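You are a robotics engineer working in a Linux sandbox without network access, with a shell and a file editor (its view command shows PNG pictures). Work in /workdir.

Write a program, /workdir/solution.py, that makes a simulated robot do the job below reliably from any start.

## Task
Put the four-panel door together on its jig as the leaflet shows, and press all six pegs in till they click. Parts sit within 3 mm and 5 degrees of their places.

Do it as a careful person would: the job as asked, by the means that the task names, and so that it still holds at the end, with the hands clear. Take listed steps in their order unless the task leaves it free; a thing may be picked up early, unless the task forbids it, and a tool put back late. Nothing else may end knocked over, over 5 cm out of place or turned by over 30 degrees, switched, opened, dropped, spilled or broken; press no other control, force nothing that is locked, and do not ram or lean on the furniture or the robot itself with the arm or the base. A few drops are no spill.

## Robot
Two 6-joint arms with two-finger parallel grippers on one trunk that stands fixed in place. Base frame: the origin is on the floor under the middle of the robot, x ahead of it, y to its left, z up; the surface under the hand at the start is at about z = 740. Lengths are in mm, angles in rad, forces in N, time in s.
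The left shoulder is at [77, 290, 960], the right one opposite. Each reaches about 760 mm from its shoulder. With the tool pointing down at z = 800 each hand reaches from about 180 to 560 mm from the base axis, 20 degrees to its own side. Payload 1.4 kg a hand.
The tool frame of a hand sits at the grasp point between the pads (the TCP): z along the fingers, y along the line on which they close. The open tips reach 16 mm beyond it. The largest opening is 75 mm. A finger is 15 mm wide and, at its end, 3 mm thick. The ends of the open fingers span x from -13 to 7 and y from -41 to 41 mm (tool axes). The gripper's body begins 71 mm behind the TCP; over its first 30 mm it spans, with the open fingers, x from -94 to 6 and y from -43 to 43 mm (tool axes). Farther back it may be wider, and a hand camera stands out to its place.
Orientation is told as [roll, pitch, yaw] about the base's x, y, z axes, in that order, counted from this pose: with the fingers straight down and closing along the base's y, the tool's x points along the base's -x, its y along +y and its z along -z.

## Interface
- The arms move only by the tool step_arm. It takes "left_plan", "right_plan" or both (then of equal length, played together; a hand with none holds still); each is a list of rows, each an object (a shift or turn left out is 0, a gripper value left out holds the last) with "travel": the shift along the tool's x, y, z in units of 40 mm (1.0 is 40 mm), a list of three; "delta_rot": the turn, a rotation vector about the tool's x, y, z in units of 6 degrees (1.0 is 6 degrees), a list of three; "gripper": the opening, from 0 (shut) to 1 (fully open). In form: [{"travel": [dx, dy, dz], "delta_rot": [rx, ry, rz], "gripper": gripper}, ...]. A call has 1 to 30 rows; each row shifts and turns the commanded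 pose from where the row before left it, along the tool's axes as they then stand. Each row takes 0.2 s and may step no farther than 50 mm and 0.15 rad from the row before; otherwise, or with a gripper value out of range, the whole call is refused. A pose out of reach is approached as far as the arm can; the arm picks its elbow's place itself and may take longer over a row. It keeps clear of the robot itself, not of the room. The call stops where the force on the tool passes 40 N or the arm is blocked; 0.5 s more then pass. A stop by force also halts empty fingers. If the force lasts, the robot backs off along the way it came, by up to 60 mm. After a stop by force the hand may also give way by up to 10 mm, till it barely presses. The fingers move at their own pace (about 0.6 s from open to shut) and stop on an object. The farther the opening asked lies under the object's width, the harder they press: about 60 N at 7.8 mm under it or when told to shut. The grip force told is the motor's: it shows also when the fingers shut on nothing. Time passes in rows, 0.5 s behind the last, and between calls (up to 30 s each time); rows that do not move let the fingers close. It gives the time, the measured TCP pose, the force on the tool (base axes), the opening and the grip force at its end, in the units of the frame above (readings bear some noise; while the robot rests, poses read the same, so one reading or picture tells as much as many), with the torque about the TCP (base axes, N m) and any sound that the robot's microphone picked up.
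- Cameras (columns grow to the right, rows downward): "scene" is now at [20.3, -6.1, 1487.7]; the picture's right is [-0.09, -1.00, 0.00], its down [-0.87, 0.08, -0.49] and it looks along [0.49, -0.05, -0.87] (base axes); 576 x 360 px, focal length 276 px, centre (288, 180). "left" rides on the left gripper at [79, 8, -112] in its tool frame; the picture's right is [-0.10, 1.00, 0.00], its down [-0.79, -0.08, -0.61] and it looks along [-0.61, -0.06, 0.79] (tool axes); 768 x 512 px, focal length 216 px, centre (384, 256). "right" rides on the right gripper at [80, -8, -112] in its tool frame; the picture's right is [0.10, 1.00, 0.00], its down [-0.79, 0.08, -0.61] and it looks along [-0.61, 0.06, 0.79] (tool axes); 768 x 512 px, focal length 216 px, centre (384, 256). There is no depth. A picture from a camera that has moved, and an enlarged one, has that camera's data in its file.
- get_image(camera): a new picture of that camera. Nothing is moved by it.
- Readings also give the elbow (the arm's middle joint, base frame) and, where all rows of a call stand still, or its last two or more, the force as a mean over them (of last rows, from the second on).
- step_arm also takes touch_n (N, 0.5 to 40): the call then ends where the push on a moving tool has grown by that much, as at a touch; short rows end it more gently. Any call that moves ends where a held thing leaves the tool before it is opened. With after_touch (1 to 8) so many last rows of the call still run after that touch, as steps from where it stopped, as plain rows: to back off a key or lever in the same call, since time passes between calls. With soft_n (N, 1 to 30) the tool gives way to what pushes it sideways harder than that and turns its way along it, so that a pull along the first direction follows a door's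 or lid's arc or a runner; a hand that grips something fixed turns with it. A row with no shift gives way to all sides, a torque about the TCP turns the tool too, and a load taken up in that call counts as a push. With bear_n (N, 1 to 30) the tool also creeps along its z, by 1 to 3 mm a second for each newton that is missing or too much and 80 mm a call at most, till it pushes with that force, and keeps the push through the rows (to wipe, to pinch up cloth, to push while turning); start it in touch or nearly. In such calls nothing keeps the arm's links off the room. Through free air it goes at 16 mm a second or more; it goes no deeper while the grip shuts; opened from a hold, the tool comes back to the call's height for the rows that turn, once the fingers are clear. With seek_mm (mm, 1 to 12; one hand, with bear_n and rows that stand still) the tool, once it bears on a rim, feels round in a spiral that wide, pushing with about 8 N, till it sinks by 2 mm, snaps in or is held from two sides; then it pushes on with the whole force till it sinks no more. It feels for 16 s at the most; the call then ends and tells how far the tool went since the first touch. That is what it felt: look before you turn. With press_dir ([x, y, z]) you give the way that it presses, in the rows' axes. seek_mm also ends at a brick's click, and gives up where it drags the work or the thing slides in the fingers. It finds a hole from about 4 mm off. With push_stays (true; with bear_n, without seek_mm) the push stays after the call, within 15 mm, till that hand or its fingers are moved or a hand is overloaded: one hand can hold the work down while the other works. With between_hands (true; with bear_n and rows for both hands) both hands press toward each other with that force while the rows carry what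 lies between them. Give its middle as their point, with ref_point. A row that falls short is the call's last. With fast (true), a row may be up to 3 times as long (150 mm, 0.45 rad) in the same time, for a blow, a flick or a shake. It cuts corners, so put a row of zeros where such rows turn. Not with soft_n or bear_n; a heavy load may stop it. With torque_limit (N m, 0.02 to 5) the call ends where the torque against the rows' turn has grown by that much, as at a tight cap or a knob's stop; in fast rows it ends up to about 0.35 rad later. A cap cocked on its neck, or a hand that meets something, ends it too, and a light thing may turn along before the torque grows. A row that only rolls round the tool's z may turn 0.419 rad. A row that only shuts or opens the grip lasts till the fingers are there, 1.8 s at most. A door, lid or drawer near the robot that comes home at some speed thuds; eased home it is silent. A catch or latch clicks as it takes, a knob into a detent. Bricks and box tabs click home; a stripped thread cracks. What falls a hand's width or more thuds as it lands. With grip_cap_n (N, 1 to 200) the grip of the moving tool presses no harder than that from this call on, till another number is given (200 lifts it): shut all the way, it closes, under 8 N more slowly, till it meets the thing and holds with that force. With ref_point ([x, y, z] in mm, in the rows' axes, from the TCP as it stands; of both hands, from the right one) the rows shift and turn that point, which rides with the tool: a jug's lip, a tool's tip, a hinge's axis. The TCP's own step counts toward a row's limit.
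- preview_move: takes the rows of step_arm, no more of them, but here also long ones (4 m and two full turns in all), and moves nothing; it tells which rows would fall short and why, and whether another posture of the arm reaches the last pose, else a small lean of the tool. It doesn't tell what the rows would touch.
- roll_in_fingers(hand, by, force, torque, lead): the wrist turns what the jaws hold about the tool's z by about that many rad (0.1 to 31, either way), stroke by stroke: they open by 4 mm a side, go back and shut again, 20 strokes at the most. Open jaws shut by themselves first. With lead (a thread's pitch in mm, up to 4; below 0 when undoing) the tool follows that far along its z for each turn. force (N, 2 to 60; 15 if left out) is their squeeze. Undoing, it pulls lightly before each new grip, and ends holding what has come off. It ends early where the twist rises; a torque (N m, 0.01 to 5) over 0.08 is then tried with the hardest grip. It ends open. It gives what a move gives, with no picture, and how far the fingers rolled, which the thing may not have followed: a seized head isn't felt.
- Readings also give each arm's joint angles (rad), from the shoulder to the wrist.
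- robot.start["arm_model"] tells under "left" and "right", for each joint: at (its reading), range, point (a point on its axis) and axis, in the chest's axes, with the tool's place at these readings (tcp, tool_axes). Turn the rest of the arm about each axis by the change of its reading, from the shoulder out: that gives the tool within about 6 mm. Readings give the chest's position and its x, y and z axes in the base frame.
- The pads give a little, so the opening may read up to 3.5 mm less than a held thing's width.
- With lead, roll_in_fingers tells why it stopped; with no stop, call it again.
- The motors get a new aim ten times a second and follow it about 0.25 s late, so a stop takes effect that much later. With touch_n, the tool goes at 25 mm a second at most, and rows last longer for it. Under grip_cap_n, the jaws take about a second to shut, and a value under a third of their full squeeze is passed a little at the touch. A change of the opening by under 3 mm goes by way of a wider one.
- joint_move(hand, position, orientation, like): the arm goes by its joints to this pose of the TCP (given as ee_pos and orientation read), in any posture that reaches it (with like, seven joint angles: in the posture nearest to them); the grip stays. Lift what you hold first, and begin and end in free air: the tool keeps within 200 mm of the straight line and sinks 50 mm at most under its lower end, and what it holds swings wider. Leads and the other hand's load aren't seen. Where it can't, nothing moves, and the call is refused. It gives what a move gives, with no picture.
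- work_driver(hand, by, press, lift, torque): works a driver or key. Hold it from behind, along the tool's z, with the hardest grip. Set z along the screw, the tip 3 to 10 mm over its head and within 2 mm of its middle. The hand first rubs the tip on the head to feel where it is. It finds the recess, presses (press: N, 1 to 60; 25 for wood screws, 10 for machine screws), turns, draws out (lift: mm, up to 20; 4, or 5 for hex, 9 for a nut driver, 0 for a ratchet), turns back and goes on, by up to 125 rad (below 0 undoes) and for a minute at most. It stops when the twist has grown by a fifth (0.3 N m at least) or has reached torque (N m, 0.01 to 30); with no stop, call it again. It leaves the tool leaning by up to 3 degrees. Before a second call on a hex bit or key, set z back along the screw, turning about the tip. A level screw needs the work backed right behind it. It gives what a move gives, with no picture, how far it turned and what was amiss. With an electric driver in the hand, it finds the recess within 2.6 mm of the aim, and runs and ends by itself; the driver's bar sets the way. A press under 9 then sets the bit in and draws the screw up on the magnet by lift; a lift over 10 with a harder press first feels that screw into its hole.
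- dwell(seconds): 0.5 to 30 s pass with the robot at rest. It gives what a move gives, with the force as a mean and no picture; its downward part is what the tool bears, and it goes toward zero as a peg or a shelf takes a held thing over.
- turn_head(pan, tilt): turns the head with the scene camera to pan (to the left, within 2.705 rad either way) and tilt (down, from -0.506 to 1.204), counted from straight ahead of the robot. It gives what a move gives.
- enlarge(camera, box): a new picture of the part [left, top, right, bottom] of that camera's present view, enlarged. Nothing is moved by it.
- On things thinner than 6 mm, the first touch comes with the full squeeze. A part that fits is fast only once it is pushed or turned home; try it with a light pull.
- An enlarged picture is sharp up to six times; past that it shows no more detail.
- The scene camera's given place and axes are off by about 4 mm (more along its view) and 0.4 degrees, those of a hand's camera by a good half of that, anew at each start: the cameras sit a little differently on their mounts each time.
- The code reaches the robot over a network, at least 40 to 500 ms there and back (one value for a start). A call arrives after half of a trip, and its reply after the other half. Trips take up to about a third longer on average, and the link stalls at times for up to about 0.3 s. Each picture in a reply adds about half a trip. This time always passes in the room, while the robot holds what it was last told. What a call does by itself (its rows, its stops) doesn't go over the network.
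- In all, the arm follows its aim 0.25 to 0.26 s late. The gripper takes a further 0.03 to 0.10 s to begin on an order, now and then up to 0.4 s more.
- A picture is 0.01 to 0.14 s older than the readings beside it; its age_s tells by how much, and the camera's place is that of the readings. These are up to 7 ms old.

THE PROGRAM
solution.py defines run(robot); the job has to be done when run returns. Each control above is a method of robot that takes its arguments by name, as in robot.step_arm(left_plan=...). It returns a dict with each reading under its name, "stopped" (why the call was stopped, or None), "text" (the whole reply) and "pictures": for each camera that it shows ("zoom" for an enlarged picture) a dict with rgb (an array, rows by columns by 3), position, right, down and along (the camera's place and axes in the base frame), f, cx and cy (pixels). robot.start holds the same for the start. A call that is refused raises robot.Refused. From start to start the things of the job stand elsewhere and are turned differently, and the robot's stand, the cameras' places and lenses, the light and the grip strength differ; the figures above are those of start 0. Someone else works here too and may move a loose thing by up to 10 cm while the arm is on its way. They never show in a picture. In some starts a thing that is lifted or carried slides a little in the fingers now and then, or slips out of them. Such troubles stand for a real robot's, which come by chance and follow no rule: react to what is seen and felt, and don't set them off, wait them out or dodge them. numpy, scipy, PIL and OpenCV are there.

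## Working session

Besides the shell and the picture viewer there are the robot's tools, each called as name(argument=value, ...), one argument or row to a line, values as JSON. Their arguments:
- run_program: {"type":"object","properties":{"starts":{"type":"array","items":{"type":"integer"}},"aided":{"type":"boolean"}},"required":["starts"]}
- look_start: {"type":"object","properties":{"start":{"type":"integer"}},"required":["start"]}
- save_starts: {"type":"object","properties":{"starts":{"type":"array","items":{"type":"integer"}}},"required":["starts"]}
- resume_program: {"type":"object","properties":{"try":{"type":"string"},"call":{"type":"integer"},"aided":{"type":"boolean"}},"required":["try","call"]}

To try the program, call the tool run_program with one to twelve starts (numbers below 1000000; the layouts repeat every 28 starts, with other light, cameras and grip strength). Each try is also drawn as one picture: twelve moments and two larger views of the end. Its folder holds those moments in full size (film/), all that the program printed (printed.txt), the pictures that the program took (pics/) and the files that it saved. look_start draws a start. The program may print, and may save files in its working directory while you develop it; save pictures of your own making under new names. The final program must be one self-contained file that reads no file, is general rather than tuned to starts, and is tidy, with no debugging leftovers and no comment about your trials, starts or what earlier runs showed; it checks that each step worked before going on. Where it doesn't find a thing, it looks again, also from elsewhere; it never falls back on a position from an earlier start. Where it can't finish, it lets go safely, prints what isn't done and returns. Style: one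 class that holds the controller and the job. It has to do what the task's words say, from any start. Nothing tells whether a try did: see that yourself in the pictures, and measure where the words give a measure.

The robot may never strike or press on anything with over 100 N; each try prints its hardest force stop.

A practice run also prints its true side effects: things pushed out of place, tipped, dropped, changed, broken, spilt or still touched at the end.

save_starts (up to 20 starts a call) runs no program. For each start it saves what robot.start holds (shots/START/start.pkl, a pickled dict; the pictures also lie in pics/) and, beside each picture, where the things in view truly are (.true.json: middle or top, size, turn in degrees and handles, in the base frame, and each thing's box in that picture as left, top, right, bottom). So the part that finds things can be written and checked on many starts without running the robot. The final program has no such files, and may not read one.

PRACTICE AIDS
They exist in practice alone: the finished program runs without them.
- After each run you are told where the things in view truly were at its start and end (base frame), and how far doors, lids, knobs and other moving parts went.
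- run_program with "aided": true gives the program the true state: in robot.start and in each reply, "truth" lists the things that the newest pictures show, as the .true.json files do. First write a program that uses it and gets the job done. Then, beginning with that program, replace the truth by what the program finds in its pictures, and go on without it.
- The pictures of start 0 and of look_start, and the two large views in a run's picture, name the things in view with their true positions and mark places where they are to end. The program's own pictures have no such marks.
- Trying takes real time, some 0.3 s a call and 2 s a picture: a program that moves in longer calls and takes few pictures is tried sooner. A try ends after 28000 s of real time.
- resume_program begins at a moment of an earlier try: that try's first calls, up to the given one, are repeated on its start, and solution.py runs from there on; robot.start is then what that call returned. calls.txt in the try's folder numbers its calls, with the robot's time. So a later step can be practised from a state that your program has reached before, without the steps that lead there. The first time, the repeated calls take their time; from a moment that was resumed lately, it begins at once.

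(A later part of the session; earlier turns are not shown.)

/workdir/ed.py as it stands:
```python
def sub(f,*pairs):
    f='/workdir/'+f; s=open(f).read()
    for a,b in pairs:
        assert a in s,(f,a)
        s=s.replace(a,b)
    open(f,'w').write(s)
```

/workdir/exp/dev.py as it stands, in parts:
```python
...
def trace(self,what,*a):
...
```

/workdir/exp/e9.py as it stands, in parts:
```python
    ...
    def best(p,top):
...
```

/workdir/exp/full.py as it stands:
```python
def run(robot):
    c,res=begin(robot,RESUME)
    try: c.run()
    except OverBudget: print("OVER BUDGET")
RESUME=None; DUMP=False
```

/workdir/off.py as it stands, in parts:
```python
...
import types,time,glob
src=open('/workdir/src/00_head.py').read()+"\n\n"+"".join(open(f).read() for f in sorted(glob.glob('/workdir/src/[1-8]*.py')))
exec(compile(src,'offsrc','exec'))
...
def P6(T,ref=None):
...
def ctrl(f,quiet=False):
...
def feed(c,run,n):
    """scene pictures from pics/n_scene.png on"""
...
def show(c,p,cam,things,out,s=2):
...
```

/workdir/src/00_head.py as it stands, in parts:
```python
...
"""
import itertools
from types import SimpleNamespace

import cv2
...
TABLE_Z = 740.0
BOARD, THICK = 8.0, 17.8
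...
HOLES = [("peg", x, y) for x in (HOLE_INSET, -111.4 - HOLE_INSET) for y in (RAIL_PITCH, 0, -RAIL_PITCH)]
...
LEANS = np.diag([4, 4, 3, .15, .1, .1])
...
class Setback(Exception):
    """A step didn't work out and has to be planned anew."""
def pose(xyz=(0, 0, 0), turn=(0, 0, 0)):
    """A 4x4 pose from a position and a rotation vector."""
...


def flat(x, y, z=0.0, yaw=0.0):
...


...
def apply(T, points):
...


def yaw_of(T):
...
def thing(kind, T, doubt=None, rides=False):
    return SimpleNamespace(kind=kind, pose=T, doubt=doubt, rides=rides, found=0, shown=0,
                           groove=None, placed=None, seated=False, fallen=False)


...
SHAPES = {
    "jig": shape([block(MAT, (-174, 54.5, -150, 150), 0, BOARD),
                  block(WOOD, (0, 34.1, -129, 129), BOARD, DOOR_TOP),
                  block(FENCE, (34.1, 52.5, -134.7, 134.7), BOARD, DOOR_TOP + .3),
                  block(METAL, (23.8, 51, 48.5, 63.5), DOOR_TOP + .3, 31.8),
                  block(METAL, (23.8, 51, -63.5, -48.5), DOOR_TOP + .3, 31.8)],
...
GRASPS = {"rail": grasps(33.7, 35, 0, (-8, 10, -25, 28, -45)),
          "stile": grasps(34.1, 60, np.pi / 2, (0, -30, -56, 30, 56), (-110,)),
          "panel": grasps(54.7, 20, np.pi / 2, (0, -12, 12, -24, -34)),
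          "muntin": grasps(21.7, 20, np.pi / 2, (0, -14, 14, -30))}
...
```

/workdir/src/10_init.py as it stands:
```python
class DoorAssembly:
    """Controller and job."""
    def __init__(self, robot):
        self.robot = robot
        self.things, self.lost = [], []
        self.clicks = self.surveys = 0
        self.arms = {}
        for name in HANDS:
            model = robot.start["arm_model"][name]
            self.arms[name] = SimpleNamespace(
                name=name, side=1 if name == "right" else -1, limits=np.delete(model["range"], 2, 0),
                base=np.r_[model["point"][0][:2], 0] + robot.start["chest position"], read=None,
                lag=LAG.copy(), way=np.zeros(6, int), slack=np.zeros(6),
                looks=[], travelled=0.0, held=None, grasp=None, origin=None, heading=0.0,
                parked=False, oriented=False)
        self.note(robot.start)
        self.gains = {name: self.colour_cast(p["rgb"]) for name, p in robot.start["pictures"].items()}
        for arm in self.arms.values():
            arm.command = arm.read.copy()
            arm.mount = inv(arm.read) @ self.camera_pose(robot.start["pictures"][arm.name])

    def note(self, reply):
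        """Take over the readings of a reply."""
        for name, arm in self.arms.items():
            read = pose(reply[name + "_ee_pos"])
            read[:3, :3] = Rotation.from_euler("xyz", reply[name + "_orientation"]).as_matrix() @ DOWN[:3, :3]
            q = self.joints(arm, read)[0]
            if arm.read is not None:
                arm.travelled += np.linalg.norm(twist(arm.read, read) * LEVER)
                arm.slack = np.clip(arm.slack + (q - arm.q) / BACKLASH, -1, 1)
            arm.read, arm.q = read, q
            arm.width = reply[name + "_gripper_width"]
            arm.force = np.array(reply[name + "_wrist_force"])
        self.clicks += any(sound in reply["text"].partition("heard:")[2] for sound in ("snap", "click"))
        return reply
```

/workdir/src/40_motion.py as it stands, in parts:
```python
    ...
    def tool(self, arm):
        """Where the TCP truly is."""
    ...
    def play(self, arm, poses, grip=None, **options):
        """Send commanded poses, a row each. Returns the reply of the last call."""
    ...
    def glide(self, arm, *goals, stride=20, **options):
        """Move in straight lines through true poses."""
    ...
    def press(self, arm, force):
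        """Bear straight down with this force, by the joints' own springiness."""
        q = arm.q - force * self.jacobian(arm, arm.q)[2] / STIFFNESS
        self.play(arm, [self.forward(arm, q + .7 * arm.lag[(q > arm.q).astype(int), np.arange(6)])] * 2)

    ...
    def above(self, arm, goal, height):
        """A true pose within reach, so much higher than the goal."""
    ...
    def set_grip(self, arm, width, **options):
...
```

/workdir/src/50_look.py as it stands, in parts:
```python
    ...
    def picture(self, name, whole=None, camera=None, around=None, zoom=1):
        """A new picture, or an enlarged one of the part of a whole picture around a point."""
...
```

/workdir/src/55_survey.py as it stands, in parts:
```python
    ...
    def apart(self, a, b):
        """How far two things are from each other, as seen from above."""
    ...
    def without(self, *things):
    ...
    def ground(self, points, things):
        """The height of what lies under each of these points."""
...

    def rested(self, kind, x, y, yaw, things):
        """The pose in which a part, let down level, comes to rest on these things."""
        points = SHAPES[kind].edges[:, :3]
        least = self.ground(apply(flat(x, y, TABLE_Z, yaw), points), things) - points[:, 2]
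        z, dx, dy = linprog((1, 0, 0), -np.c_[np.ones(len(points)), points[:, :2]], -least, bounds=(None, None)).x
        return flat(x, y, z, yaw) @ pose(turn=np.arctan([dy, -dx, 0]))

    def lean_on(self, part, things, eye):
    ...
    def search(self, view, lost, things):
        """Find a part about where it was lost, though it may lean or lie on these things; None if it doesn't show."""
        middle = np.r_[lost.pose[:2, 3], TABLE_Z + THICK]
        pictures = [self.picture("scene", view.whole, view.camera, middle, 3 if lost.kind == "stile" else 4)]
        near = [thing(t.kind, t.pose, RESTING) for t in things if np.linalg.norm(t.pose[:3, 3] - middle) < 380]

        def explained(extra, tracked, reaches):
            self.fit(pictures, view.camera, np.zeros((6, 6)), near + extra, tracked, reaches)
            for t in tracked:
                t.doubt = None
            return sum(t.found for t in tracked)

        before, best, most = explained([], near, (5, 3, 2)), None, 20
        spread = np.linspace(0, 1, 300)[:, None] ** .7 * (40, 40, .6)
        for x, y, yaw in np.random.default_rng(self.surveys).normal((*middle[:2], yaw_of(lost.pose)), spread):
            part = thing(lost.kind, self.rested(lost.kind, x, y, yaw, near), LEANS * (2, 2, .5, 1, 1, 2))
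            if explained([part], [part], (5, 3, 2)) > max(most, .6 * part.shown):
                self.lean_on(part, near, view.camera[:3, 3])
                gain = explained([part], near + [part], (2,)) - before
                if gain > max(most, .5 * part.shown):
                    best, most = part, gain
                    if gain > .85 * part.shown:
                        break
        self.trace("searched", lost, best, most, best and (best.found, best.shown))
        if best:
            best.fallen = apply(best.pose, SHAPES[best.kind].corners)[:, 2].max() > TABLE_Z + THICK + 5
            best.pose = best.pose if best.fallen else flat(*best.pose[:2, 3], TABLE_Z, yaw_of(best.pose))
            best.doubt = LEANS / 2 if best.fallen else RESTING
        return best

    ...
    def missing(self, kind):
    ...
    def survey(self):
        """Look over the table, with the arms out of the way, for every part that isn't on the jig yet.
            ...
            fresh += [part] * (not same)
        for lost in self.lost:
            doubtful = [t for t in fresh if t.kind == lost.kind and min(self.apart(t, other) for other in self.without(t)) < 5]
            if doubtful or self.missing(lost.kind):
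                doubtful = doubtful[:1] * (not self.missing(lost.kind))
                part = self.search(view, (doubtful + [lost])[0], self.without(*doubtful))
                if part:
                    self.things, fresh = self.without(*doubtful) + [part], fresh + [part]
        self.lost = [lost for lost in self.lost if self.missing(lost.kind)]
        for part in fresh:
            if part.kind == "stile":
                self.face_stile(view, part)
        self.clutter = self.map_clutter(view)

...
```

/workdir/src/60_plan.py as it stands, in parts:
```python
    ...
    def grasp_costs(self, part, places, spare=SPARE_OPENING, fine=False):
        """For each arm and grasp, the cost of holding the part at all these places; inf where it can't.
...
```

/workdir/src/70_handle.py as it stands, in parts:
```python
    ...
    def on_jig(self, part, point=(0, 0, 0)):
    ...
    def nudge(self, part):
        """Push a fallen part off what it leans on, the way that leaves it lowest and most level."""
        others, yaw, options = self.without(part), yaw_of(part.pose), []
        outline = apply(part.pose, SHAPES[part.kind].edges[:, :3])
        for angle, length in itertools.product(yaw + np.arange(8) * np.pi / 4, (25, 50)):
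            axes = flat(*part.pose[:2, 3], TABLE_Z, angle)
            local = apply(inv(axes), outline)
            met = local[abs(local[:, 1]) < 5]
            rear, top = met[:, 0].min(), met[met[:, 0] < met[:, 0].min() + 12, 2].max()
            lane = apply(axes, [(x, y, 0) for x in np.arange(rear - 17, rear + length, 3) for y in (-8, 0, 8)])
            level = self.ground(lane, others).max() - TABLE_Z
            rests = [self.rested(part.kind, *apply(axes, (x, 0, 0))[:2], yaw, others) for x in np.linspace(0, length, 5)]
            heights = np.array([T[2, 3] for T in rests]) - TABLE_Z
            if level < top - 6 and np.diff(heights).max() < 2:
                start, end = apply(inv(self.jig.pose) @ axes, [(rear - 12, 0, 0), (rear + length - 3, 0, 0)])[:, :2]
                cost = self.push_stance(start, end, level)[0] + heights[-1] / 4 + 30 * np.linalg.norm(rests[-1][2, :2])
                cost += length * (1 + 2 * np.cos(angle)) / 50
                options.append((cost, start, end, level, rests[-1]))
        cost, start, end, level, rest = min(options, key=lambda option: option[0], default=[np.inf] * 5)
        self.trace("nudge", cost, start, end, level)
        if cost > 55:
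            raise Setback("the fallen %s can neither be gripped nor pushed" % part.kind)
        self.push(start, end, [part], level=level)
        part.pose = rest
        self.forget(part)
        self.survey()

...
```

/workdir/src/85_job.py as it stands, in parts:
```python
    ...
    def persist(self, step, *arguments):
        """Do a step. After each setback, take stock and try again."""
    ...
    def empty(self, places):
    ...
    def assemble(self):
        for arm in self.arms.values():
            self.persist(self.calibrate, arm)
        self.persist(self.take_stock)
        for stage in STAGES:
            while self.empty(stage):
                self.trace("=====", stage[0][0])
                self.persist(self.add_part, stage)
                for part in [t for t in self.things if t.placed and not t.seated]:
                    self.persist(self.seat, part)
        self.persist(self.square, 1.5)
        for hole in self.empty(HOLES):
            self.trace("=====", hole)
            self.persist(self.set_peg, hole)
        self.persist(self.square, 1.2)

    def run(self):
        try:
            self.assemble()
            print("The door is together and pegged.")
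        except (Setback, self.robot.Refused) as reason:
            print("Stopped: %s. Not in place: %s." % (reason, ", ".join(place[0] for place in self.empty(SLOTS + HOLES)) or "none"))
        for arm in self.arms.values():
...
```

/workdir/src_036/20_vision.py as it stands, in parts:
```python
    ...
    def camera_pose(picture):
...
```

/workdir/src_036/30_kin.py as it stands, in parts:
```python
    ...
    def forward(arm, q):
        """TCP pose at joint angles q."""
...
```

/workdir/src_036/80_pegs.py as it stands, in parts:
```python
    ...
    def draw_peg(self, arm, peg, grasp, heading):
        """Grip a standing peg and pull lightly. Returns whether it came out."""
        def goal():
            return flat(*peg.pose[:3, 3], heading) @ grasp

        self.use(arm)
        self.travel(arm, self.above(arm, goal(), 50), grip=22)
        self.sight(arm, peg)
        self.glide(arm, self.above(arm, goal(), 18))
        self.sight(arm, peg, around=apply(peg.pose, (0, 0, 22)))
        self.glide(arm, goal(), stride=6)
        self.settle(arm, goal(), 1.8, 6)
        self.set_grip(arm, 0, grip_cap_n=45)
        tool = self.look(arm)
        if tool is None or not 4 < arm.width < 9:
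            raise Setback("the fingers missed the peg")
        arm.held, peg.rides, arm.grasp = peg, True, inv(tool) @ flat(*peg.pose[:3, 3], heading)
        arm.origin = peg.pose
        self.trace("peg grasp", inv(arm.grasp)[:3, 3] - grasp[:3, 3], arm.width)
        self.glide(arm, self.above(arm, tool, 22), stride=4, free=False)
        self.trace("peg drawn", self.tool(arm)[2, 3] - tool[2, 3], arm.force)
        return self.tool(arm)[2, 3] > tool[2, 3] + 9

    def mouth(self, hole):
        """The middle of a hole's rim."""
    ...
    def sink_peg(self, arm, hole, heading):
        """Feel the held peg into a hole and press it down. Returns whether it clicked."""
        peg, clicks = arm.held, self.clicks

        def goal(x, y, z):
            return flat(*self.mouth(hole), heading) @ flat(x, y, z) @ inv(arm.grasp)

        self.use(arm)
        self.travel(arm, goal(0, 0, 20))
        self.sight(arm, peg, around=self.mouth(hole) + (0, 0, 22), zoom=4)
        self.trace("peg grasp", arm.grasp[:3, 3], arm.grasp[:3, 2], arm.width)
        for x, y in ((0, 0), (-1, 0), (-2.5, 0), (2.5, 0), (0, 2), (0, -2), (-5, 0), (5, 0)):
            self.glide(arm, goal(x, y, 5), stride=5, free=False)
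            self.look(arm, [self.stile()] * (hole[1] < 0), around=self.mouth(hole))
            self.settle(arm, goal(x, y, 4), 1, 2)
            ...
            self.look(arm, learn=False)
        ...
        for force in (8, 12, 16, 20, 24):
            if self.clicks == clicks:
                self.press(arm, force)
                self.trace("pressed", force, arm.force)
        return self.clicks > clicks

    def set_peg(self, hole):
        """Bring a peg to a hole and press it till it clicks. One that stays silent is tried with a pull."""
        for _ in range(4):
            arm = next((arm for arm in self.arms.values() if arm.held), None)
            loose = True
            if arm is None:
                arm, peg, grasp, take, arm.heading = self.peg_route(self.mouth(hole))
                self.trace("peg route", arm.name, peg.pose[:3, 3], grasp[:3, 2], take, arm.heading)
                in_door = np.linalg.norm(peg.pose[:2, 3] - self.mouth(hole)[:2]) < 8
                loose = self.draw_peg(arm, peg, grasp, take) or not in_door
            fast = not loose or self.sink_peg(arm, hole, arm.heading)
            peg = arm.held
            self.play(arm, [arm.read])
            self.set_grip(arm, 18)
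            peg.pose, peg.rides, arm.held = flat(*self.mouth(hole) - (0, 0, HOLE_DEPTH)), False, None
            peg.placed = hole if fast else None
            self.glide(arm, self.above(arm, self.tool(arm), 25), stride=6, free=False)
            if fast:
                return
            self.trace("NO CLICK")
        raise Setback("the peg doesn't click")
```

```bash
cd /workdir
cat > e_a.py <<'E'
from ed import sub
sub('src/10_init.py',
('''        self.clicks = self.surveys = 0
''','''        self.surveys, self.clicked, self.random = 0, False, np.random.default_rng(0)
'''),
('''        self.clicks += any(sound in reply["text"].partition("heard:")[2] for sound in ("snap", "click"))
''','''        for sound in re.findall("snap|click|pop", reply["text"].partition("heard:")[2]):
            self.clicked = sound != "pop"
'''),
('''"""Take over the readings of a reply."""''','''"""Take over the readings of a reply. A peg snaps as it goes home and pops as it comes loose."""'''))
sub('src/00_head.py',('import itertools\n','import itertools\nimport re\n'),
('groove=None, placed=None, seated=False, fallen=False)','groove=None, placed=None, seated=False, fallen=False, searches=0)'))
sub('src/55_survey.py',
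('''    def rested(self, kind, x, y, yaw, things):
        """The pose in which a part, let down level, comes to rest on these things."""
        points = SHAPES[kind].edges[:, :3]
        least = self.ground(apply(flat(x, y, TABLE_Z, yaw), points), things) - points[:, 2]
        z, dx, dy = linprog((1, 0, 0), -np.c_[np.ones(len(points)), points[:, :2]], -least, bounds=(None, None)).x
        return flat(x, y, z, yaw) @ pose(turn=np.arctan([dy, -dx, 0]))
''','''    def rested(self, kind, x, y, yaw, things, roll=0):
        """The pose in which a part, rolled about its length and let down, comes to rest on these things."""
        rolled = pose(turn=(roll, 0, 0) if kind == "rail" else (0, roll, 0)) @ pose((0, 0, -THICK / 2))
        points = apply(rolled, SHAPES[kind].edges[:, :3])
        least = self.ground(apply(flat(x, y, TABLE_Z, yaw), points), things) - points[:, 2]
        z, dx, dy = linprog((1, 0, 0), -np.c_[np.ones(len(points)), points[:, :2]], -least, bounds=(None, None)).x
        return flat(x, y, z, yaw) @ pose(turn=np.arctan([dy, -dx, 0])) @ rolled
'''),
('''        spread = np.linspace(0, 1, 300)[:, None] ** .7 * (40, 40, .6)
        for x, y, yaw in np.random.default_rng(self.surveys).normal((*middle[:2], yaw_of(lost.pose)), spread):
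            part = thing(lost.kind, self.rested(lost.kind, x, y, yaw, near), LEANS * (2, 2, .5, 1, 1, 2))
''','''        spread = np.linspace(0, 1 + lost.searches % 3, 400)[:, None] ** .7 * (40, 40, .6)
        rolls, lost.searches = itertools.cycle((0, 0, np.pi / 2, 0, 0, -np.pi / 2)), lost.searches + 1
        for (x, y, yaw), roll in zip(self.random.normal((*middle[:2], yaw_of(lost.pose)), spread), rolls):
            part = thing(lost.kind, self.rested(lost.kind, x, y, yaw, near, roll), LEANS * (2, 2, .5, 1, 1, 2))
'''),
('''            best.fallen = apply(best.pose, SHAPES[best.kind].corners)[:, 2].max() > TABLE_Z + THICK + 5
''','''            best.fallen = apply(best.pose, SHAPES[best.kind].corners)[:, 2].max() > TABLE_Z + THICK + 5 or best.pose[2, 2] < .8
'''),
('''        self.lost = [lost for lost in self.lost if self.missing(lost.kind)]
''','''        self.lost.sort(key=lambda lost: -min((self.apart(t, lost) for t in fresh if t.kind == lost.kind), default=0))
        self.lost = [t for kind in GRASPS for t in [t for t in self.lost if t.kind == kind][:self.missing(kind)]]
'''))
sub('src/70_handle.py',
('''        """Push a fallen part off what it leans on, the way that leaves it lowest and most level."""
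        others, yaw, options = self.without(part), yaw_of(part.pose), []
        outline = apply(part.pose, SHAPES[part.kind].edges[:, :3])
        for angle, length in itertools.product(yaw + np.arange(8) * np.pi / 4, (25, 50)):
            axes = flat(*part.pose[:2, 3], TABLE_Z, angle)
''','''        """Push a fallen part off what it leans on, or topple it from its edge, the way that leaves it most level."""
        others = [thing("room for a peg", t.pose) if t.kind == "peg" else t for t in self.without(part)]
        outline, normal = apply(part.pose, SHAPES[part.kind].edges[:, :3]), part.pose[:3, 2]
        yaw, on_edge, options = yaw_of(part.pose), abs(normal[2]) < .3, []
        for angle, length in itertools.product(yaw + np.arange(8) * np.pi / 4, (25, 50, 90)):
            axes = flat(*outline[:, :2].mean(0), TABLE_Z, angle)
'''),
('''            rests = [self.rested(part.kind, *apply(axes, (x, 0, 0))[:2], yaw, others) for x in np.linspace(0, length, 5)]
            heights = np.array([T[2, 3] for T in rests]) - TABLE_Z
            if level < top - 6 and np.diff(heights).max() < 2:
''','''            rests = [self.rested(part.kind, *apply(axes, (x, 0, 0))[:2], yaw, others) for x in np.linspace(0, length, 7)]
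            heights, uphill = np.array([T[2, 3] for T in rests]) - TABLE_Z, -normal @ axes[:3, 0]
            if level < top - 6 and np.diff(heights).max() < 3 and (on_edge or uphill < .14):
                level = max(level, top - 14) if on_edge else level
'''),
('''                cost += length * (1 + 2 * np.cos(angle)) / 50
''','''                cost += length * (1 + 2 * np.cos(angle)) / 50 - 5 * on_edge * abs(uphill) + self.random.uniform(0, 3)
'''))
sub('src/80_pegs.py',
('''        """Grip a standing peg and pull lightly. Returns whether it came out."""''','''        """Grip a standing peg and draw it out, unless the squeeze has made it click."""'''),
('''        self.set_grip(arm, 0, grip_cap_n=45)
''','''        self.clicked = False
        self.set_grip(arm, 0, grip_cap_n=45)
'''),
('''        self.glide(arm, self.above(arm, tool, 22), stride=4, free=False)
        self.trace("peg drawn", self.tool(arm)[2, 3] - tool[2, 3], arm.force)
        return self.tool(arm)[2, 3] > tool[2, 3] + 9
''','''        if not self.clicked:
            self.glide(arm, self.above(arm, tool, 22), stride=4, free=False)
'''),
('''        """Feel the held peg into a hole and press it down. Returns whether it clicked."""
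        peg, clicks = arm.held, self.clicks
''','''        """Feel the held peg into a hole and press it down till it clicks."""
        peg = arm.held
'''),
('''            if self.clicks == clicks:
                self.press(arm, force)
                self.trace("pressed", force, arm.force)
        return self.clicks > clicks
''','''            if self.clicked or self.press(arm, force)["stopped"]:
                break
            self.trace("pressed", force, arm.force)
'''),
('''One that stays silent is tried with a pull."""''','''One that stays silent, or pops, is gripped anew."""'''),
('''            loose = True
''',''),
('''                in_door = np.linalg.norm(peg.pose[:2, 3] - self.mouth(hole)[:2]) < 8
                loose = self.draw_peg(arm, peg, grasp, take) or not in_door
            fast = not loose or self.sink_peg(arm, hole, arm.heading)
            peg = arm.held
''','''                self.draw_peg(arm, peg, grasp, take)
            peg = arm.held
            if not self.clicked or np.linalg.norm(peg.pose[:2, 3] - self.mouth(hole)[:2]) > 8:
                self.clicked = False
                self.sink_peg(arm, hole, arm.heading)
'''),
('''            peg.placed = hole if fast else None
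            self.glide(arm, self.above(arm, self.tool(arm), 25), stride=6, free=False)
            if fast:
                return
''','''            self.glide(arm, self.above(arm, self.tool(arm), 25), stride=6, free=False)
            if self.clicked:
                peg.placed = hole
                return
'''))
sub('src/40_motion.py',('''        self.play(arm, [self.forward(arm, q + .7''','''        return self.play(arm, [self.forward(arm, q + .7'''))
sub('src/85_job.py',
('''        self.persist(self.square, 1.5)
        for hole in self.empty(HOLES):
            self.trace("=====", hole)
            self.persist(self.set_peg, hole)
        self.persist(self.square, 1.2)
''','''        self.persist(self.square, 1.5)
        for _ in range(3):
            for hole in HOLES:
                self.trace("=====", hole)
                self.persist(self.set_peg, hole)
            self.persist(self.square, 1.2)
            if self.clicked:
                return
            for t in self.things:
                t.placed = None if t.kind == "peg" else t.placed
        raise Setback("a peg keeps coming loose")
'''))
print('ok')
E
python3 e_a.py; cat exp/e32.py; cat off.py; cat t33.py
```

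```text
ok
def run(robot):
    c,res=begin(robot,None)
    rng=np.random.default_rng(int(os.getcwd().split("start")[-1]))
    try:
        for arm in c.arms.values(): c.persist(c.calibrate,arm)
        c.persist(c.survey)
        for arm in c.arms.values(): c.persist(c.find_bearings,arm)
        for k in range(6):
            try:
                mouth=c.mouth(HOLES[k%3])
                arm,peg,grasp,take,head=c.peg_route(mouth)
                c.draw_peg(arm,peg,grasp,take); here=c.tool(arm)
                there=flat(*mouth,head)@flat(0,0,20)@inv(arm.grasp)
                c.travel(arm,there); c.look(arm,[peg])
                d=unit((there-here)[:3,3]*(1,1,0))*rng.uniform(0,90)
                c.travel(arm,moved(here,d+(0,0,rng.uniform(20,35)))); LOG("drop at",(c.tool(arm)@arm.grasp)[:3,3])
                c.set_grip(arm,30); c.things=[t for t in c.things if t is not peg]; arm.held=None
            except Setback as e:
                print("setback",k,e); LOG("SETBACK",e)
        for arm in c.arms.values(): c.park(arm)
        v=c.map_table(); v.maps=None
        for t in v.tiles: t.pop("image")
        pickle.dump((v,c.things,c.gains),open("view.pkl","wb"))
    except (OverBudget,Setback) as e: print("END",repr(e))
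LIMIT=200
# offline controller from a checkpoint
import sys; sys.path.insert(0,'/workdir')
from tools import *
import types,time,glob
src=open('/workdir/src/00_head.py').read()+"\n\n"+"".join(open(f).read() for f in sorted(glob.glob('/workdir/src/[1-8]*.py')))
exec(compile(src,'offsrc','exec'))
np.set_printoptions(precision=1,suppress=True,linewidth=200)
def P6(T,ref=None):
    if ref is not None: T=inv(ref)@T
    e=Rotation.from_matrix(T[:3,:3]).as_euler("xyz",degrees=True)
    return "(%.1f %.1f %.1f | %.1f %.1f %.1f)"%(*T[:3,3],*e)
def ctrl(f,quiet=False):
    n,start,st=pickle.load(open(f,'rb'))
    c=DoorAssembly(SimpleNamespace(start=start)); 
    for k,v in st.items(): setattr(c,k,v)
    for t in c.things:
        t.fallen=getattr(t,'fallen',False); t.seated=getattr(t,'seated',bool(t.placed))
    for a in c.arms.values(): a.oriented=True
    c.trace=(lambda *a:None) if quiet else lambda what,*a:print(what,*[x.kind[:2]+P6(x.pose,c.jig.pose) if hasattr(x,'kind') else x for x in a])
    return c
def feed(c,run,n):
    """scene pictures from pics/n_scene.png on"""
    def pic(name,whole=None,camera=None,around=None,zoom=1):
        if whole is None: p=load(f'{run}/pics/{n:03d}_scene.png')
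        else:
            ps=[load(f) for k in range(1,9) for f in glob.glob(f'{run}/pics/{n+k:03d}_zoom.png')]
            ps=[p for p in ps if np.allclose(p['along'],whole['along'],atol=1e-3)]
            p=min(ps,key=lambda p:np.linalg.norm((c.project(p,camera,around)-(288,180))/(288,180))+abs(p['f']/whole['f']-zoom)*.05); p['zoom']=p['f']/whole['f']
        p['image']=p['rgb'].astype(np.float32)*c.gains[name]; return p
    c.picture=pic; c.robot.turn_head=lambda **k:None; c.note=lambda r:None
    for a in c.arms.values(): a.parked=True
def show(c,p,cam,things,out,s=2):
    im=cv2.resize(p['rgb'][:,:,::-1].copy(),None,fx=s,fy=s,interpolation=cv2.INTER_CUBIC)
    e=c.expected_edges(p,cam,c.things,things)
    for u in e.pixel: cv2.circle(im,(int(u[0]*s*16-8),int(u[1]*s*16-8)),12,(0,255,0),-1,cv2.LINE_AA,4)
    cv2.imwrite(out,im)
from off import *
c=ctrl('runs/036_start135/cp_08.pkl'); feed(c,'runs/036_start135',434)
mu=c.loose('muntin'); print([P6(t.pose,c.jig.pose) for t in mu])
m=mu[0]; m.pose=c.jig.pose@flat(85,130,80,1.2); c.forget(m)
t=time.time(); c.survey(); print(time.time()-t,c.lost)
for t in c.things: print(t.kind,P6(t.pose,c.jig.pose),t.placed,t.fallen)
f=[t for t in c.things if t.fallen]
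w=c.picture('scene'); cam=c.camera_pose(w); p=c.picture('scene',w,cam,f[0].pose[:3,3],3); show(c,p,cam,f,'/tmp/a.png',2)
print(c.grasp_costs(f[0],[f[0].pose]).min())
```

```bash
cd /workdir && python3 - <<'E'
import glob,re,collections
import numpy as np
C=collections.Counter(); rows=[]
for f in glob.glob('runs/03[4-6]_start*/log.txt'):
    T=open(f).read().splitlines()
    tilt=None
    for l in T:
        m=re.search(r'peg route (\w+) \[.*?\] \[\s*(\S+)',l)
        if m: tilt=float(m.group(2))
        m=re.search(r'peg at (\S+) (\S+) \[(.*?)\] \[(.*?)\]',l)
        if m:
            p=np.array(m.group(3).split(),float); F=np.array(m.group(4).split(),float)
            C[(m.group(1),m.group(2),p[2]<-3.5)]+=1
            if p[2]>-3.5: rows.append((f[5:17],tilt,m.group(1),m.group(2),p,F))
for k in sorted(C): print(k,C[k])
for r in rows: print(*r)
E
```

```text
('-1', '0', np.False_) 3
('-1', '0', np.True_) 9
('-2.5', '0', np.False_) 1
('-2.5', '0', np.True_) 2
('-5', '0', np.True_) 1
('0', '-2', np.False_) 1
('0', '0', np.False_) 12
('0', '0', np.True_) 46
('0', '2', np.False_) 1
('2.5', '0', np.False_) 1
036_start120 0.7 0 0 [ 5.7  2.7 -0.1] [-0.5 -2.   3.1]
036_start137 0.6 0 0 [-3.7  3.2  1.3] [-4.5 -3.5  6.2]
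036_start137 0.4 0 0 [-5.9 -1.9  0.7] [-4.6 -5.1  7.8]
036_start126 0.7 0 0 [ 1.1  0.1 -1.8] [-4.3  0.   4.4]
036_start126 0.7 -1 0 [ 1.1 -0.6 -1.6] [-2.2  0.1  3.7]
036_start126 0.6 0 0 [ 0.2 -1.  -1.3] [-5.3 -1.7  3.7]
036_start126 0.6 -1 0 [ 0.3 -0.9 -1.6] [-2.5 -1.   4. ]
036_start126 0.6 -2.5 0 [-0.1 -0.8 -1.8] [-2.6  0.3  2.3]
036_start126 0.6 2.5 0 [8.  3.7 1.1] [-1.7 -0.9  4.5]
036_start126 0.6 0 2 [3.6 3.3 1.1] [-2.8 -1.7  4.8]
036_start126 0.6 0 -2 [7.8 0.5 1. ] [-0.3 -1.   6.1]
036_start138 0.5 0 0 [ 3.3  2.  -1.4] [-1.5  0.   7. ]
036_start123 0.6 0 0 [ 1.5  0.6 -0.2] [-5.5 -1.8  6.1]
036_start123 0.2 0 0 [3.  0.4 1.2] [1.4 0.4 9.8]
036_start132 0.6 0 0 [ 1.   0.6 -2.1] [-3.1 -2.3  6.7]
036_start127 0.2 0 0 [3.8 0.1 0.9] [0.8 0.8 9. ]
036_start129 0.7 0 0 [ 1.6  0.4 -2.5] [-1.9 -0.8  4.1]
036_start129 0.7 -1 0 [3.8 1.1 0.1] [-6.3 -4.   4. ]
036_start129 0.2 0 0 [3.1 0.2 0.9] [-2.  -2.1  7. ]
```

```bash
cd /workdir && python3 - <<'E'
from ed import sub
sub('src/80_pegs.py',('((0, 0), (-1, 0), (-2.5, 0), (2.5, 0), (0, 2), (0, -2), (-5, 0), (5, 0))','((-.8, 0), (-2, 0), (0, 0), (-3.5, 0), (-5, 0), (-1, 2), (-1, -2), (2, 0))'))
E
cat > src/90_run.py <<'E'
def run(robot):
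    DoorAssembly(robot).run()
E
cat > t35.py <<'E'
from off import *
c=ctrl('runs/037_start164/'+sorted(f for f in __import__('os').listdir('runs/037_start164') if f.startswith('cp_'))[-1])
for t in c.things: print(t.kind,P6(t.pose,c.jig.pose),t.placed,t.fallen)
E
python3 t35.py; grep -n -v "look " runs/037_start164/log.txt | tail -40 | cut -c1-160;  python3 build.py exp/full.py && echo built
```

```text
jig (-0.0 0.0 0.0 | 0.0 0.0 0.0) None False
rack (-59.8 -194.2 0.0 | 0.0 0.0 0.2) None False
peg (-149.9 -193.9 4.0 | 0.0 0.0 0.2) None False
peg (-114.0 -193.7 4.0 | 0.0 0.0 0.2) None False
peg (-78.3 -193.7 4.0 | 0.0 0.0 0.2) None False
peg (-42.5 -193.6 4.0 | 0.0 0.0 0.2) None False
peg (-5.7 -194.1 4.0 | 0.0 0.0 0.2) None False
peg (31.5 -193.0 4.0 | 0.0 0.0 0.2) None False
stile (-51.7 198.7 0.0 | 0.0 0.0 -91.2) None False
rail (-56.2 113.1 8.0 | 0.0 0.0 -0.8) ('rail', -55.7, 112.0) False
rail (-55.8 -112.5 8.0 | 0.0 0.0 0.5) ('rail', -55.7, -112.0) False
muntin (-130.9 -502.8 0.0 | 0.0 0.0 109.9) None False
muntin (-118.8 -317.5 0.0 | 0.0 0.0 56.0) None False
panel (-231.5 -403.9 0.0 | 0.0 0.0 36.1) None False
panel (6.5 -380.0 0.0 | 0.0 0.0 80.1) None False
panel (6.5 -292.1 0.0 | 0.0 0.0 96.2) None False
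panel (-223.0 -284.0 0.0 | 0.0 0.0 88.8) None False
482:[545] found ra(32.8 252.2 0.0 | 0.0 0.0 37.5) 0.67 61 144
483:[545] found ra(-53.3 643.7 0.0 | 0.0 0.0 -0.4) 0.67 51 235
484:[545] found ra(91.4 642.6 0.0 | 0.0 0.0 -0.4) 0.67 35 157
485:[545] found ra(-135.9 644.2 0.0 | 0.0 0.0 -0.3) 0.67 68 252
486:[545] found ra(-94.0 -514.7 0.0 | 0.0 0.0 177.7) 0.65 7 132
487:[546] searched ra(41.0 257.6 0.0 | 0.0 0.0 37.3) None 20 None
488:[546] SETBACK no fitting rail can be found and gripped
489:[554] found mu(-130.8 -502.1 0.0 | 0.0 0.0 109.9) 0.95 158 159
490:[554] found mu(-118.5 -317.0 0.0 | 0.0 0.0 56.0) 0.93 164 164
491:[554] found pa(-231.5 -403.2 0.0 | 0.0 0.0 36.0) 0.93 92 106
492:[554] found pa(7.1 -379.5 0.0 | 0.0 0.0 80.1) 0.92 135 137
493:[554] found pa(7.1 -291.5 0.0 | 0.0 0.0 96.1) 0.91 206 206
494:[554] found pa(-221.1 -284.2 0.0 | 0.0 0.0 88.9) 0.91 150 150
495:[554] found ra(-284.1 648.0 0.0 | 0.0 0.0 179.4) 0.68 41 104
496:[554] found ra(43.4 260.9 0.0 | 0.0 0.0 37.3) 0.68 81 171
497:[554] found ra(-51.7 646.4 0.0 | 0.0 0.0 -0.4) 0.67 55 229
498:[554] found ra(90.1 645.4 0.0 | 0.0 0.0 -0.4) 0.67 34 156
499:[554] found ra(-133.9 646.9 0.0 | 0.0 0.0 -0.4) 0.67 54 234
500:[554] found ra(-91.7 -511.5 0.0 | 0.0 0.0 178.0) 0.66 6 153
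501:[555] searched ra(41.0 257.6 0.0 | 0.0 0.0 37.3) None 20 None
502:[563] found mu(-130.8 -502.2 0.0 | 0.0 0.0 109.9) 0.95 157 157
503:[563] found mu(-118.5 -317.1 0.0 | 0.0 0.0 56.1) 0.93 164 164
504:[563] found pa(-231.4 -403.3 0.0 | 0.0 0.0 36.0) 0.93 91 106
505:[563] found pa(7.1 -379.4 0.0 | 0.0 0.0 80.4) 0.92 135 137
506:[563] found pa(7.1 -291.6 0.0 | 0.0 0.0 96.1) 0.92 204 204
507:[563] found pa(-220.9 -284.3 0.0 | 0.0 0.0 88.9) 0.91 151 151
508:[563] found ra(-279.6 647.8 0.0 | 0.0 0.0 179.4) 0.68 40 111
509:[563] found ra(40.7 258.7 0.0 | 0.0 0.0 37.2) 0.68 84 160
510:[564] searched ra(40.7 258.7 0.0 | 0.0 0.0 37.2) None 20 None
512:[566] SETBACK the rail isn't where it was
513:[577] found mu(-131.0 -504.1 0.0 | 0.0 0.0 110.0) 0.94 140 141
514:[577] found pa(-231.5 -405.5 0.0 | 0.0 0.0 36.0) 0.93 102 106
515:[577] found mu(-118.9 -318.7 0.0 | 0.0 0.0 56.1) 0.93 106 106
516:[577] found pa(6.3 -381.2 0.0 | 0.0 0.0 80.1) 0.92 106 107
517:[577] found pa(6.4 -293.2 0.0 | 0.0 0.0 96.0) 0.92 181 183
518:[577] found pa(-221.3 -285.9 0.0 | 0.0 0.0 89.0) 0.91 134 139
519:[577] found ra(-284.2 645.2 0.0 | 0.0 0.0 179.4) 0.69 49 146
520:[577] found ra(39.5 256.8 0.0 | 0.0 0.0 37.3) 0.67 87 172
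521:[578] searched ra(39.5 256.8 0.0 | 0.0 0.0 37.3) None 20 None
523:[580] SETBACK the rail isn't where it was
built
```

```bash
cd /workdir && sed -i "s/t.fallen=getattr(t,'fallen',False);/t.searches=0; t.fallen=getattr(t,'fallen',False);/" off.py && cat > t35.py <<'E'
from off import *
import os
def last(run): return run+'/'+sorted(f for f in os.listdir(run) if f.startswith('cp_'))[-1]
def scenes(run): return sorted(int(f.split('_')[0]) for f in os.listdir(run+'/pics') if f.endswith('_scene.png'))
run=sys.argv[1]; kind=sys.argv[2]; x,y,yaw=map(float,sys.argv[3:6])
c=ctrl(last(run)); n=scenes(run)[int(sys.argv[6])]; feed(c,run,n)
if not c.missing(kind):
    m=min(c.loose(kind),key=lambda t:np.linalg.norm(c.on_jig(t)[:2]-(x,y))); c.things=c.without(m)
c.lost=[thing(kind,c.jig.pose@flat(x,y,60,np.radians(yaw)))]
t=time.time(); c.survey(); print(time.time()-t,len(c.lost))
f=[t for t in c.things if t.fallen]
for t in f: print(t.kind,P6(t.pose,c.jig.pose),t.placed,t.fallen,t.pose[:3,2])
w=c.picture('scene'); cam=c.camera_pose(w); p=c.picture('scene',w,cam,f[0].pose[:3,3],4); show(c,p,cam,f,sys.argv[7],2)
print(c.grasp_costs(f[0],[f[0].pose]).min())
c.push=lambda *a,**k:print('PUSH',a[:2],k); c.survey=lambda:None
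t=time.time(); c.nudge(f[0]); print(time.time()-t)
E
python3 t35.py runs/037_start164 rail 30 240 30 -2 /tmp/a.png | grep -v found; grep -v "look " runs/037_start146/log.txt | grep -E "searched|nudge|SETB" | tail -12; python3 t35.py runs/037_start146 panel -150 -175 0 -2 /tmp/b.png | grep -v found
```

```text
searched ra(30.0 240.0 60.0 | 0.0 0.0 30.0) ra(26.4 250.8 24.5 | 77.0 8.2 35.7) 72 (72, 72)
18.703174114227295 0
rail (26.4 250.8 24.5 | 77.0 8.2 35.7) None True [ 0.6 -0.8  0.2]
inf
nudge -1.2256717527992018 [ 43.8 222.2] [ 27.2 251.9] 31.48067841942111
PUSH (array([ 43.8, 222.2]), array([ 27.2, 251.9])) {'level': np.float64(31.48067841942111)}
3.8035712242126465
[729] searched pa(-176.8 -143.1 5.5 | 6.7 8.8 -88.7) None 20 None
[729] SETBACK no fitting panel can be found and gripped
[738] searched pa(-176.8 -143.1 5.5 | 6.7 8.8 -88.7) None 20 None
[747] searched pa(-176.8 -143.1 5.5 | 6.7 8.8 -88.7) None 20 None
[756] searched pa(-176.8 -143.1 5.5 | 6.7 8.8 -88.7) None 20 None
[756] SETBACK no fitting panel can be found and gripped
[765] searched pa(-176.8 -143.1 5.5 | 6.7 8.8 -88.7) None 20 None
[774] searched pa(-176.8 -143.1 5.5 | 6.7 8.8 -88.7) None 20 None
[783] searched pa(-176.8 -143.1 5.5 | 6.7 8.8 -88.7) None 20 None
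[783] SETBACK no fitting panel can be found and gripped
[792] searched pa(-176.8 -143.1 5.5 | 6.7 8.8 -88.7) None 20 None
[801] searched pa(-176.8 -143.1 5.5 | 6.7 8.8 -88.7) None 20 None
searched pa(-150.0 -175.0 60.0 | 0.0 0.0 0.0) None 20 None
49.72899508476257 1Traceback (most recent call last):
  File "/workdir/t35.py", line 13, in <module>
    w=c.picture('scene'); cam=c.camera_pose(w); p=c.picture('scene',w,cam,f[0].pose[:3,3],4); show(c,p,cam,f,sys.argv[7],2)
                                                                          ~^^^
IndexError: list index out of range
```

```bash
cd /workdir && cat > t36.py <<'E'
from off import *
import os
run='runs/037_start146'
def last(run): return run+'/'+sorted(f for f in os.listdir(run) if f.startswith('cp_'))[-1]
def scenes(run): return sorted(int(f.split('_')[0]) for f in os.listdir(run+'/pics') if f.endswith('_scene.png'))
c=ctrl(last(run)); n=scenes(run)[-2]; feed(c,run,n)
w=c.picture('scene'); cam=c.camera_pose(w); p=c.picture('scene',w,cam,apply(c.jig.pose,(-156,-182,10)),4)
a=cv2.imread('/tmp/a.png'); b=cv2.resize(p['rgb'][:,:,::-1].copy(),None,fx=2,fy=2,interpolation=cv2.INTER_CUBIC)
cv2.imwrite('/tmp/c.png',np.hstack([a[100:620,300:900],b[100:620,300:900]]))
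E
python3 t36.py
```

```text
(no output)
```

View /tmp/c.png

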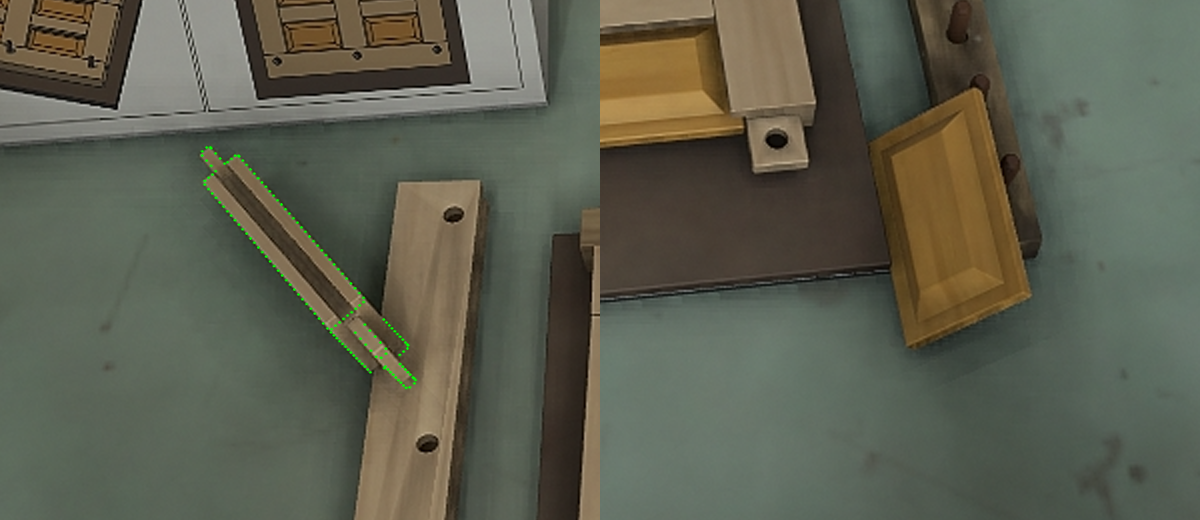

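```bash
cd /workdir && python3 - <<'E'
from ed import sub
sub('src/55_survey.py',
('''        z, dx, dy = linprog((1, 0, 0), -np.c_[np.ones(len(points)), points[:, :2]], -least, bounds=(None, None)).x
''','''        slopes = [(-.2, .2) if roll else (None, None)] * 2
        z, dx, dy = linprog((1, 0, 0), -np.c_[np.ones(len(points)), points[:, :2]], -least, bounds=[(0, None)] + slopes).x
'''),
('itertools.cycle((0, 0, np.pi / 2, 0, 0, -np.pi / 2))','itertools.cycle((0, .9, 0, -.9, 0, np.pi / 2))'))
E
python3 t35.py runs/037_start164 rail 30 240 30 -2 /tmp/a.png | grep -v found;  python3 t35.py runs/037_start146 panel -150 -175 90 -2 /tmp/b.png | grep -v found;  python3 t35.py runs/037_start146 panel -176 -143 90 -2 /tmp/b.png | grep -v found
```

```text
searched ra(30.0 240.0 60.0 | 0.0 0.0 30.0) ra(23.4 246.9 27.2 | 70.4 5.7 36.0) 59 (59, 60)
18.38855218887329 0
rail (23.4 246.9 27.2 | 70.4 5.7 36.0) None True [ 0.6 -0.7  0.3]
inf
nudge 7.214345251511702 [-46.5 193.3] [  3.5 224.6] 17.799999999999272
PUSH (array([-46.5, 193.3]), array([  3.5, 224.6])) {'level': np.float64(17.799999999999272)}
2.8405871391296387
searched pa(-150.0 -175.0 60.0 | 0.0 0.0 90.0) pa(-162.1 -178.8 13.4 | -1.7 43.4 89.3) 91 (69, 88)
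17.833371877670288 0
panel (-162.1 -178.8 13.4 | -1.7 43.4 89.3) None True [-0.   0.7  0.7]
inf
nudge 3.2083977595194293 [-105.9 -172.6] [-204.9 -172.5] 15.19999999999709
PUSH (array([-105.9, -172.6]), array([-204.9, -172.5])) {'level': np.float64(15.19999999999709)}
2.8157382011413574
searched pa(-176.0 -143.0 60.0 | 0.0 0.0 90.0) pa(-163.5 -178.9 15.8 | 1.1 43.9 89.3) 82 (69, 100)
51.15715837478638 0
panel (-163.5 -178.9 15.8 | 1.1 43.9 89.3) None True [0.  0.7 0.7]
inf
nudge 3.0283637167599244 [-106.9 -173.8] [-205.9 -171.8] 15.19999999999709
PUSH (array([-106.9, -173.8]), array([-205.9, -171.8])) {'level': np.float64(15.19999999999709)}
2.9927031993865967
```

```bash
cd /workdir && python3 - <<'E'
from ed import sub
sub('src/70_handle.py',('abs(normal[2]) < .3','abs(normal[2]) < .45'))
E
python3 build.py exp/full.py && echo built
```

```text
built
```

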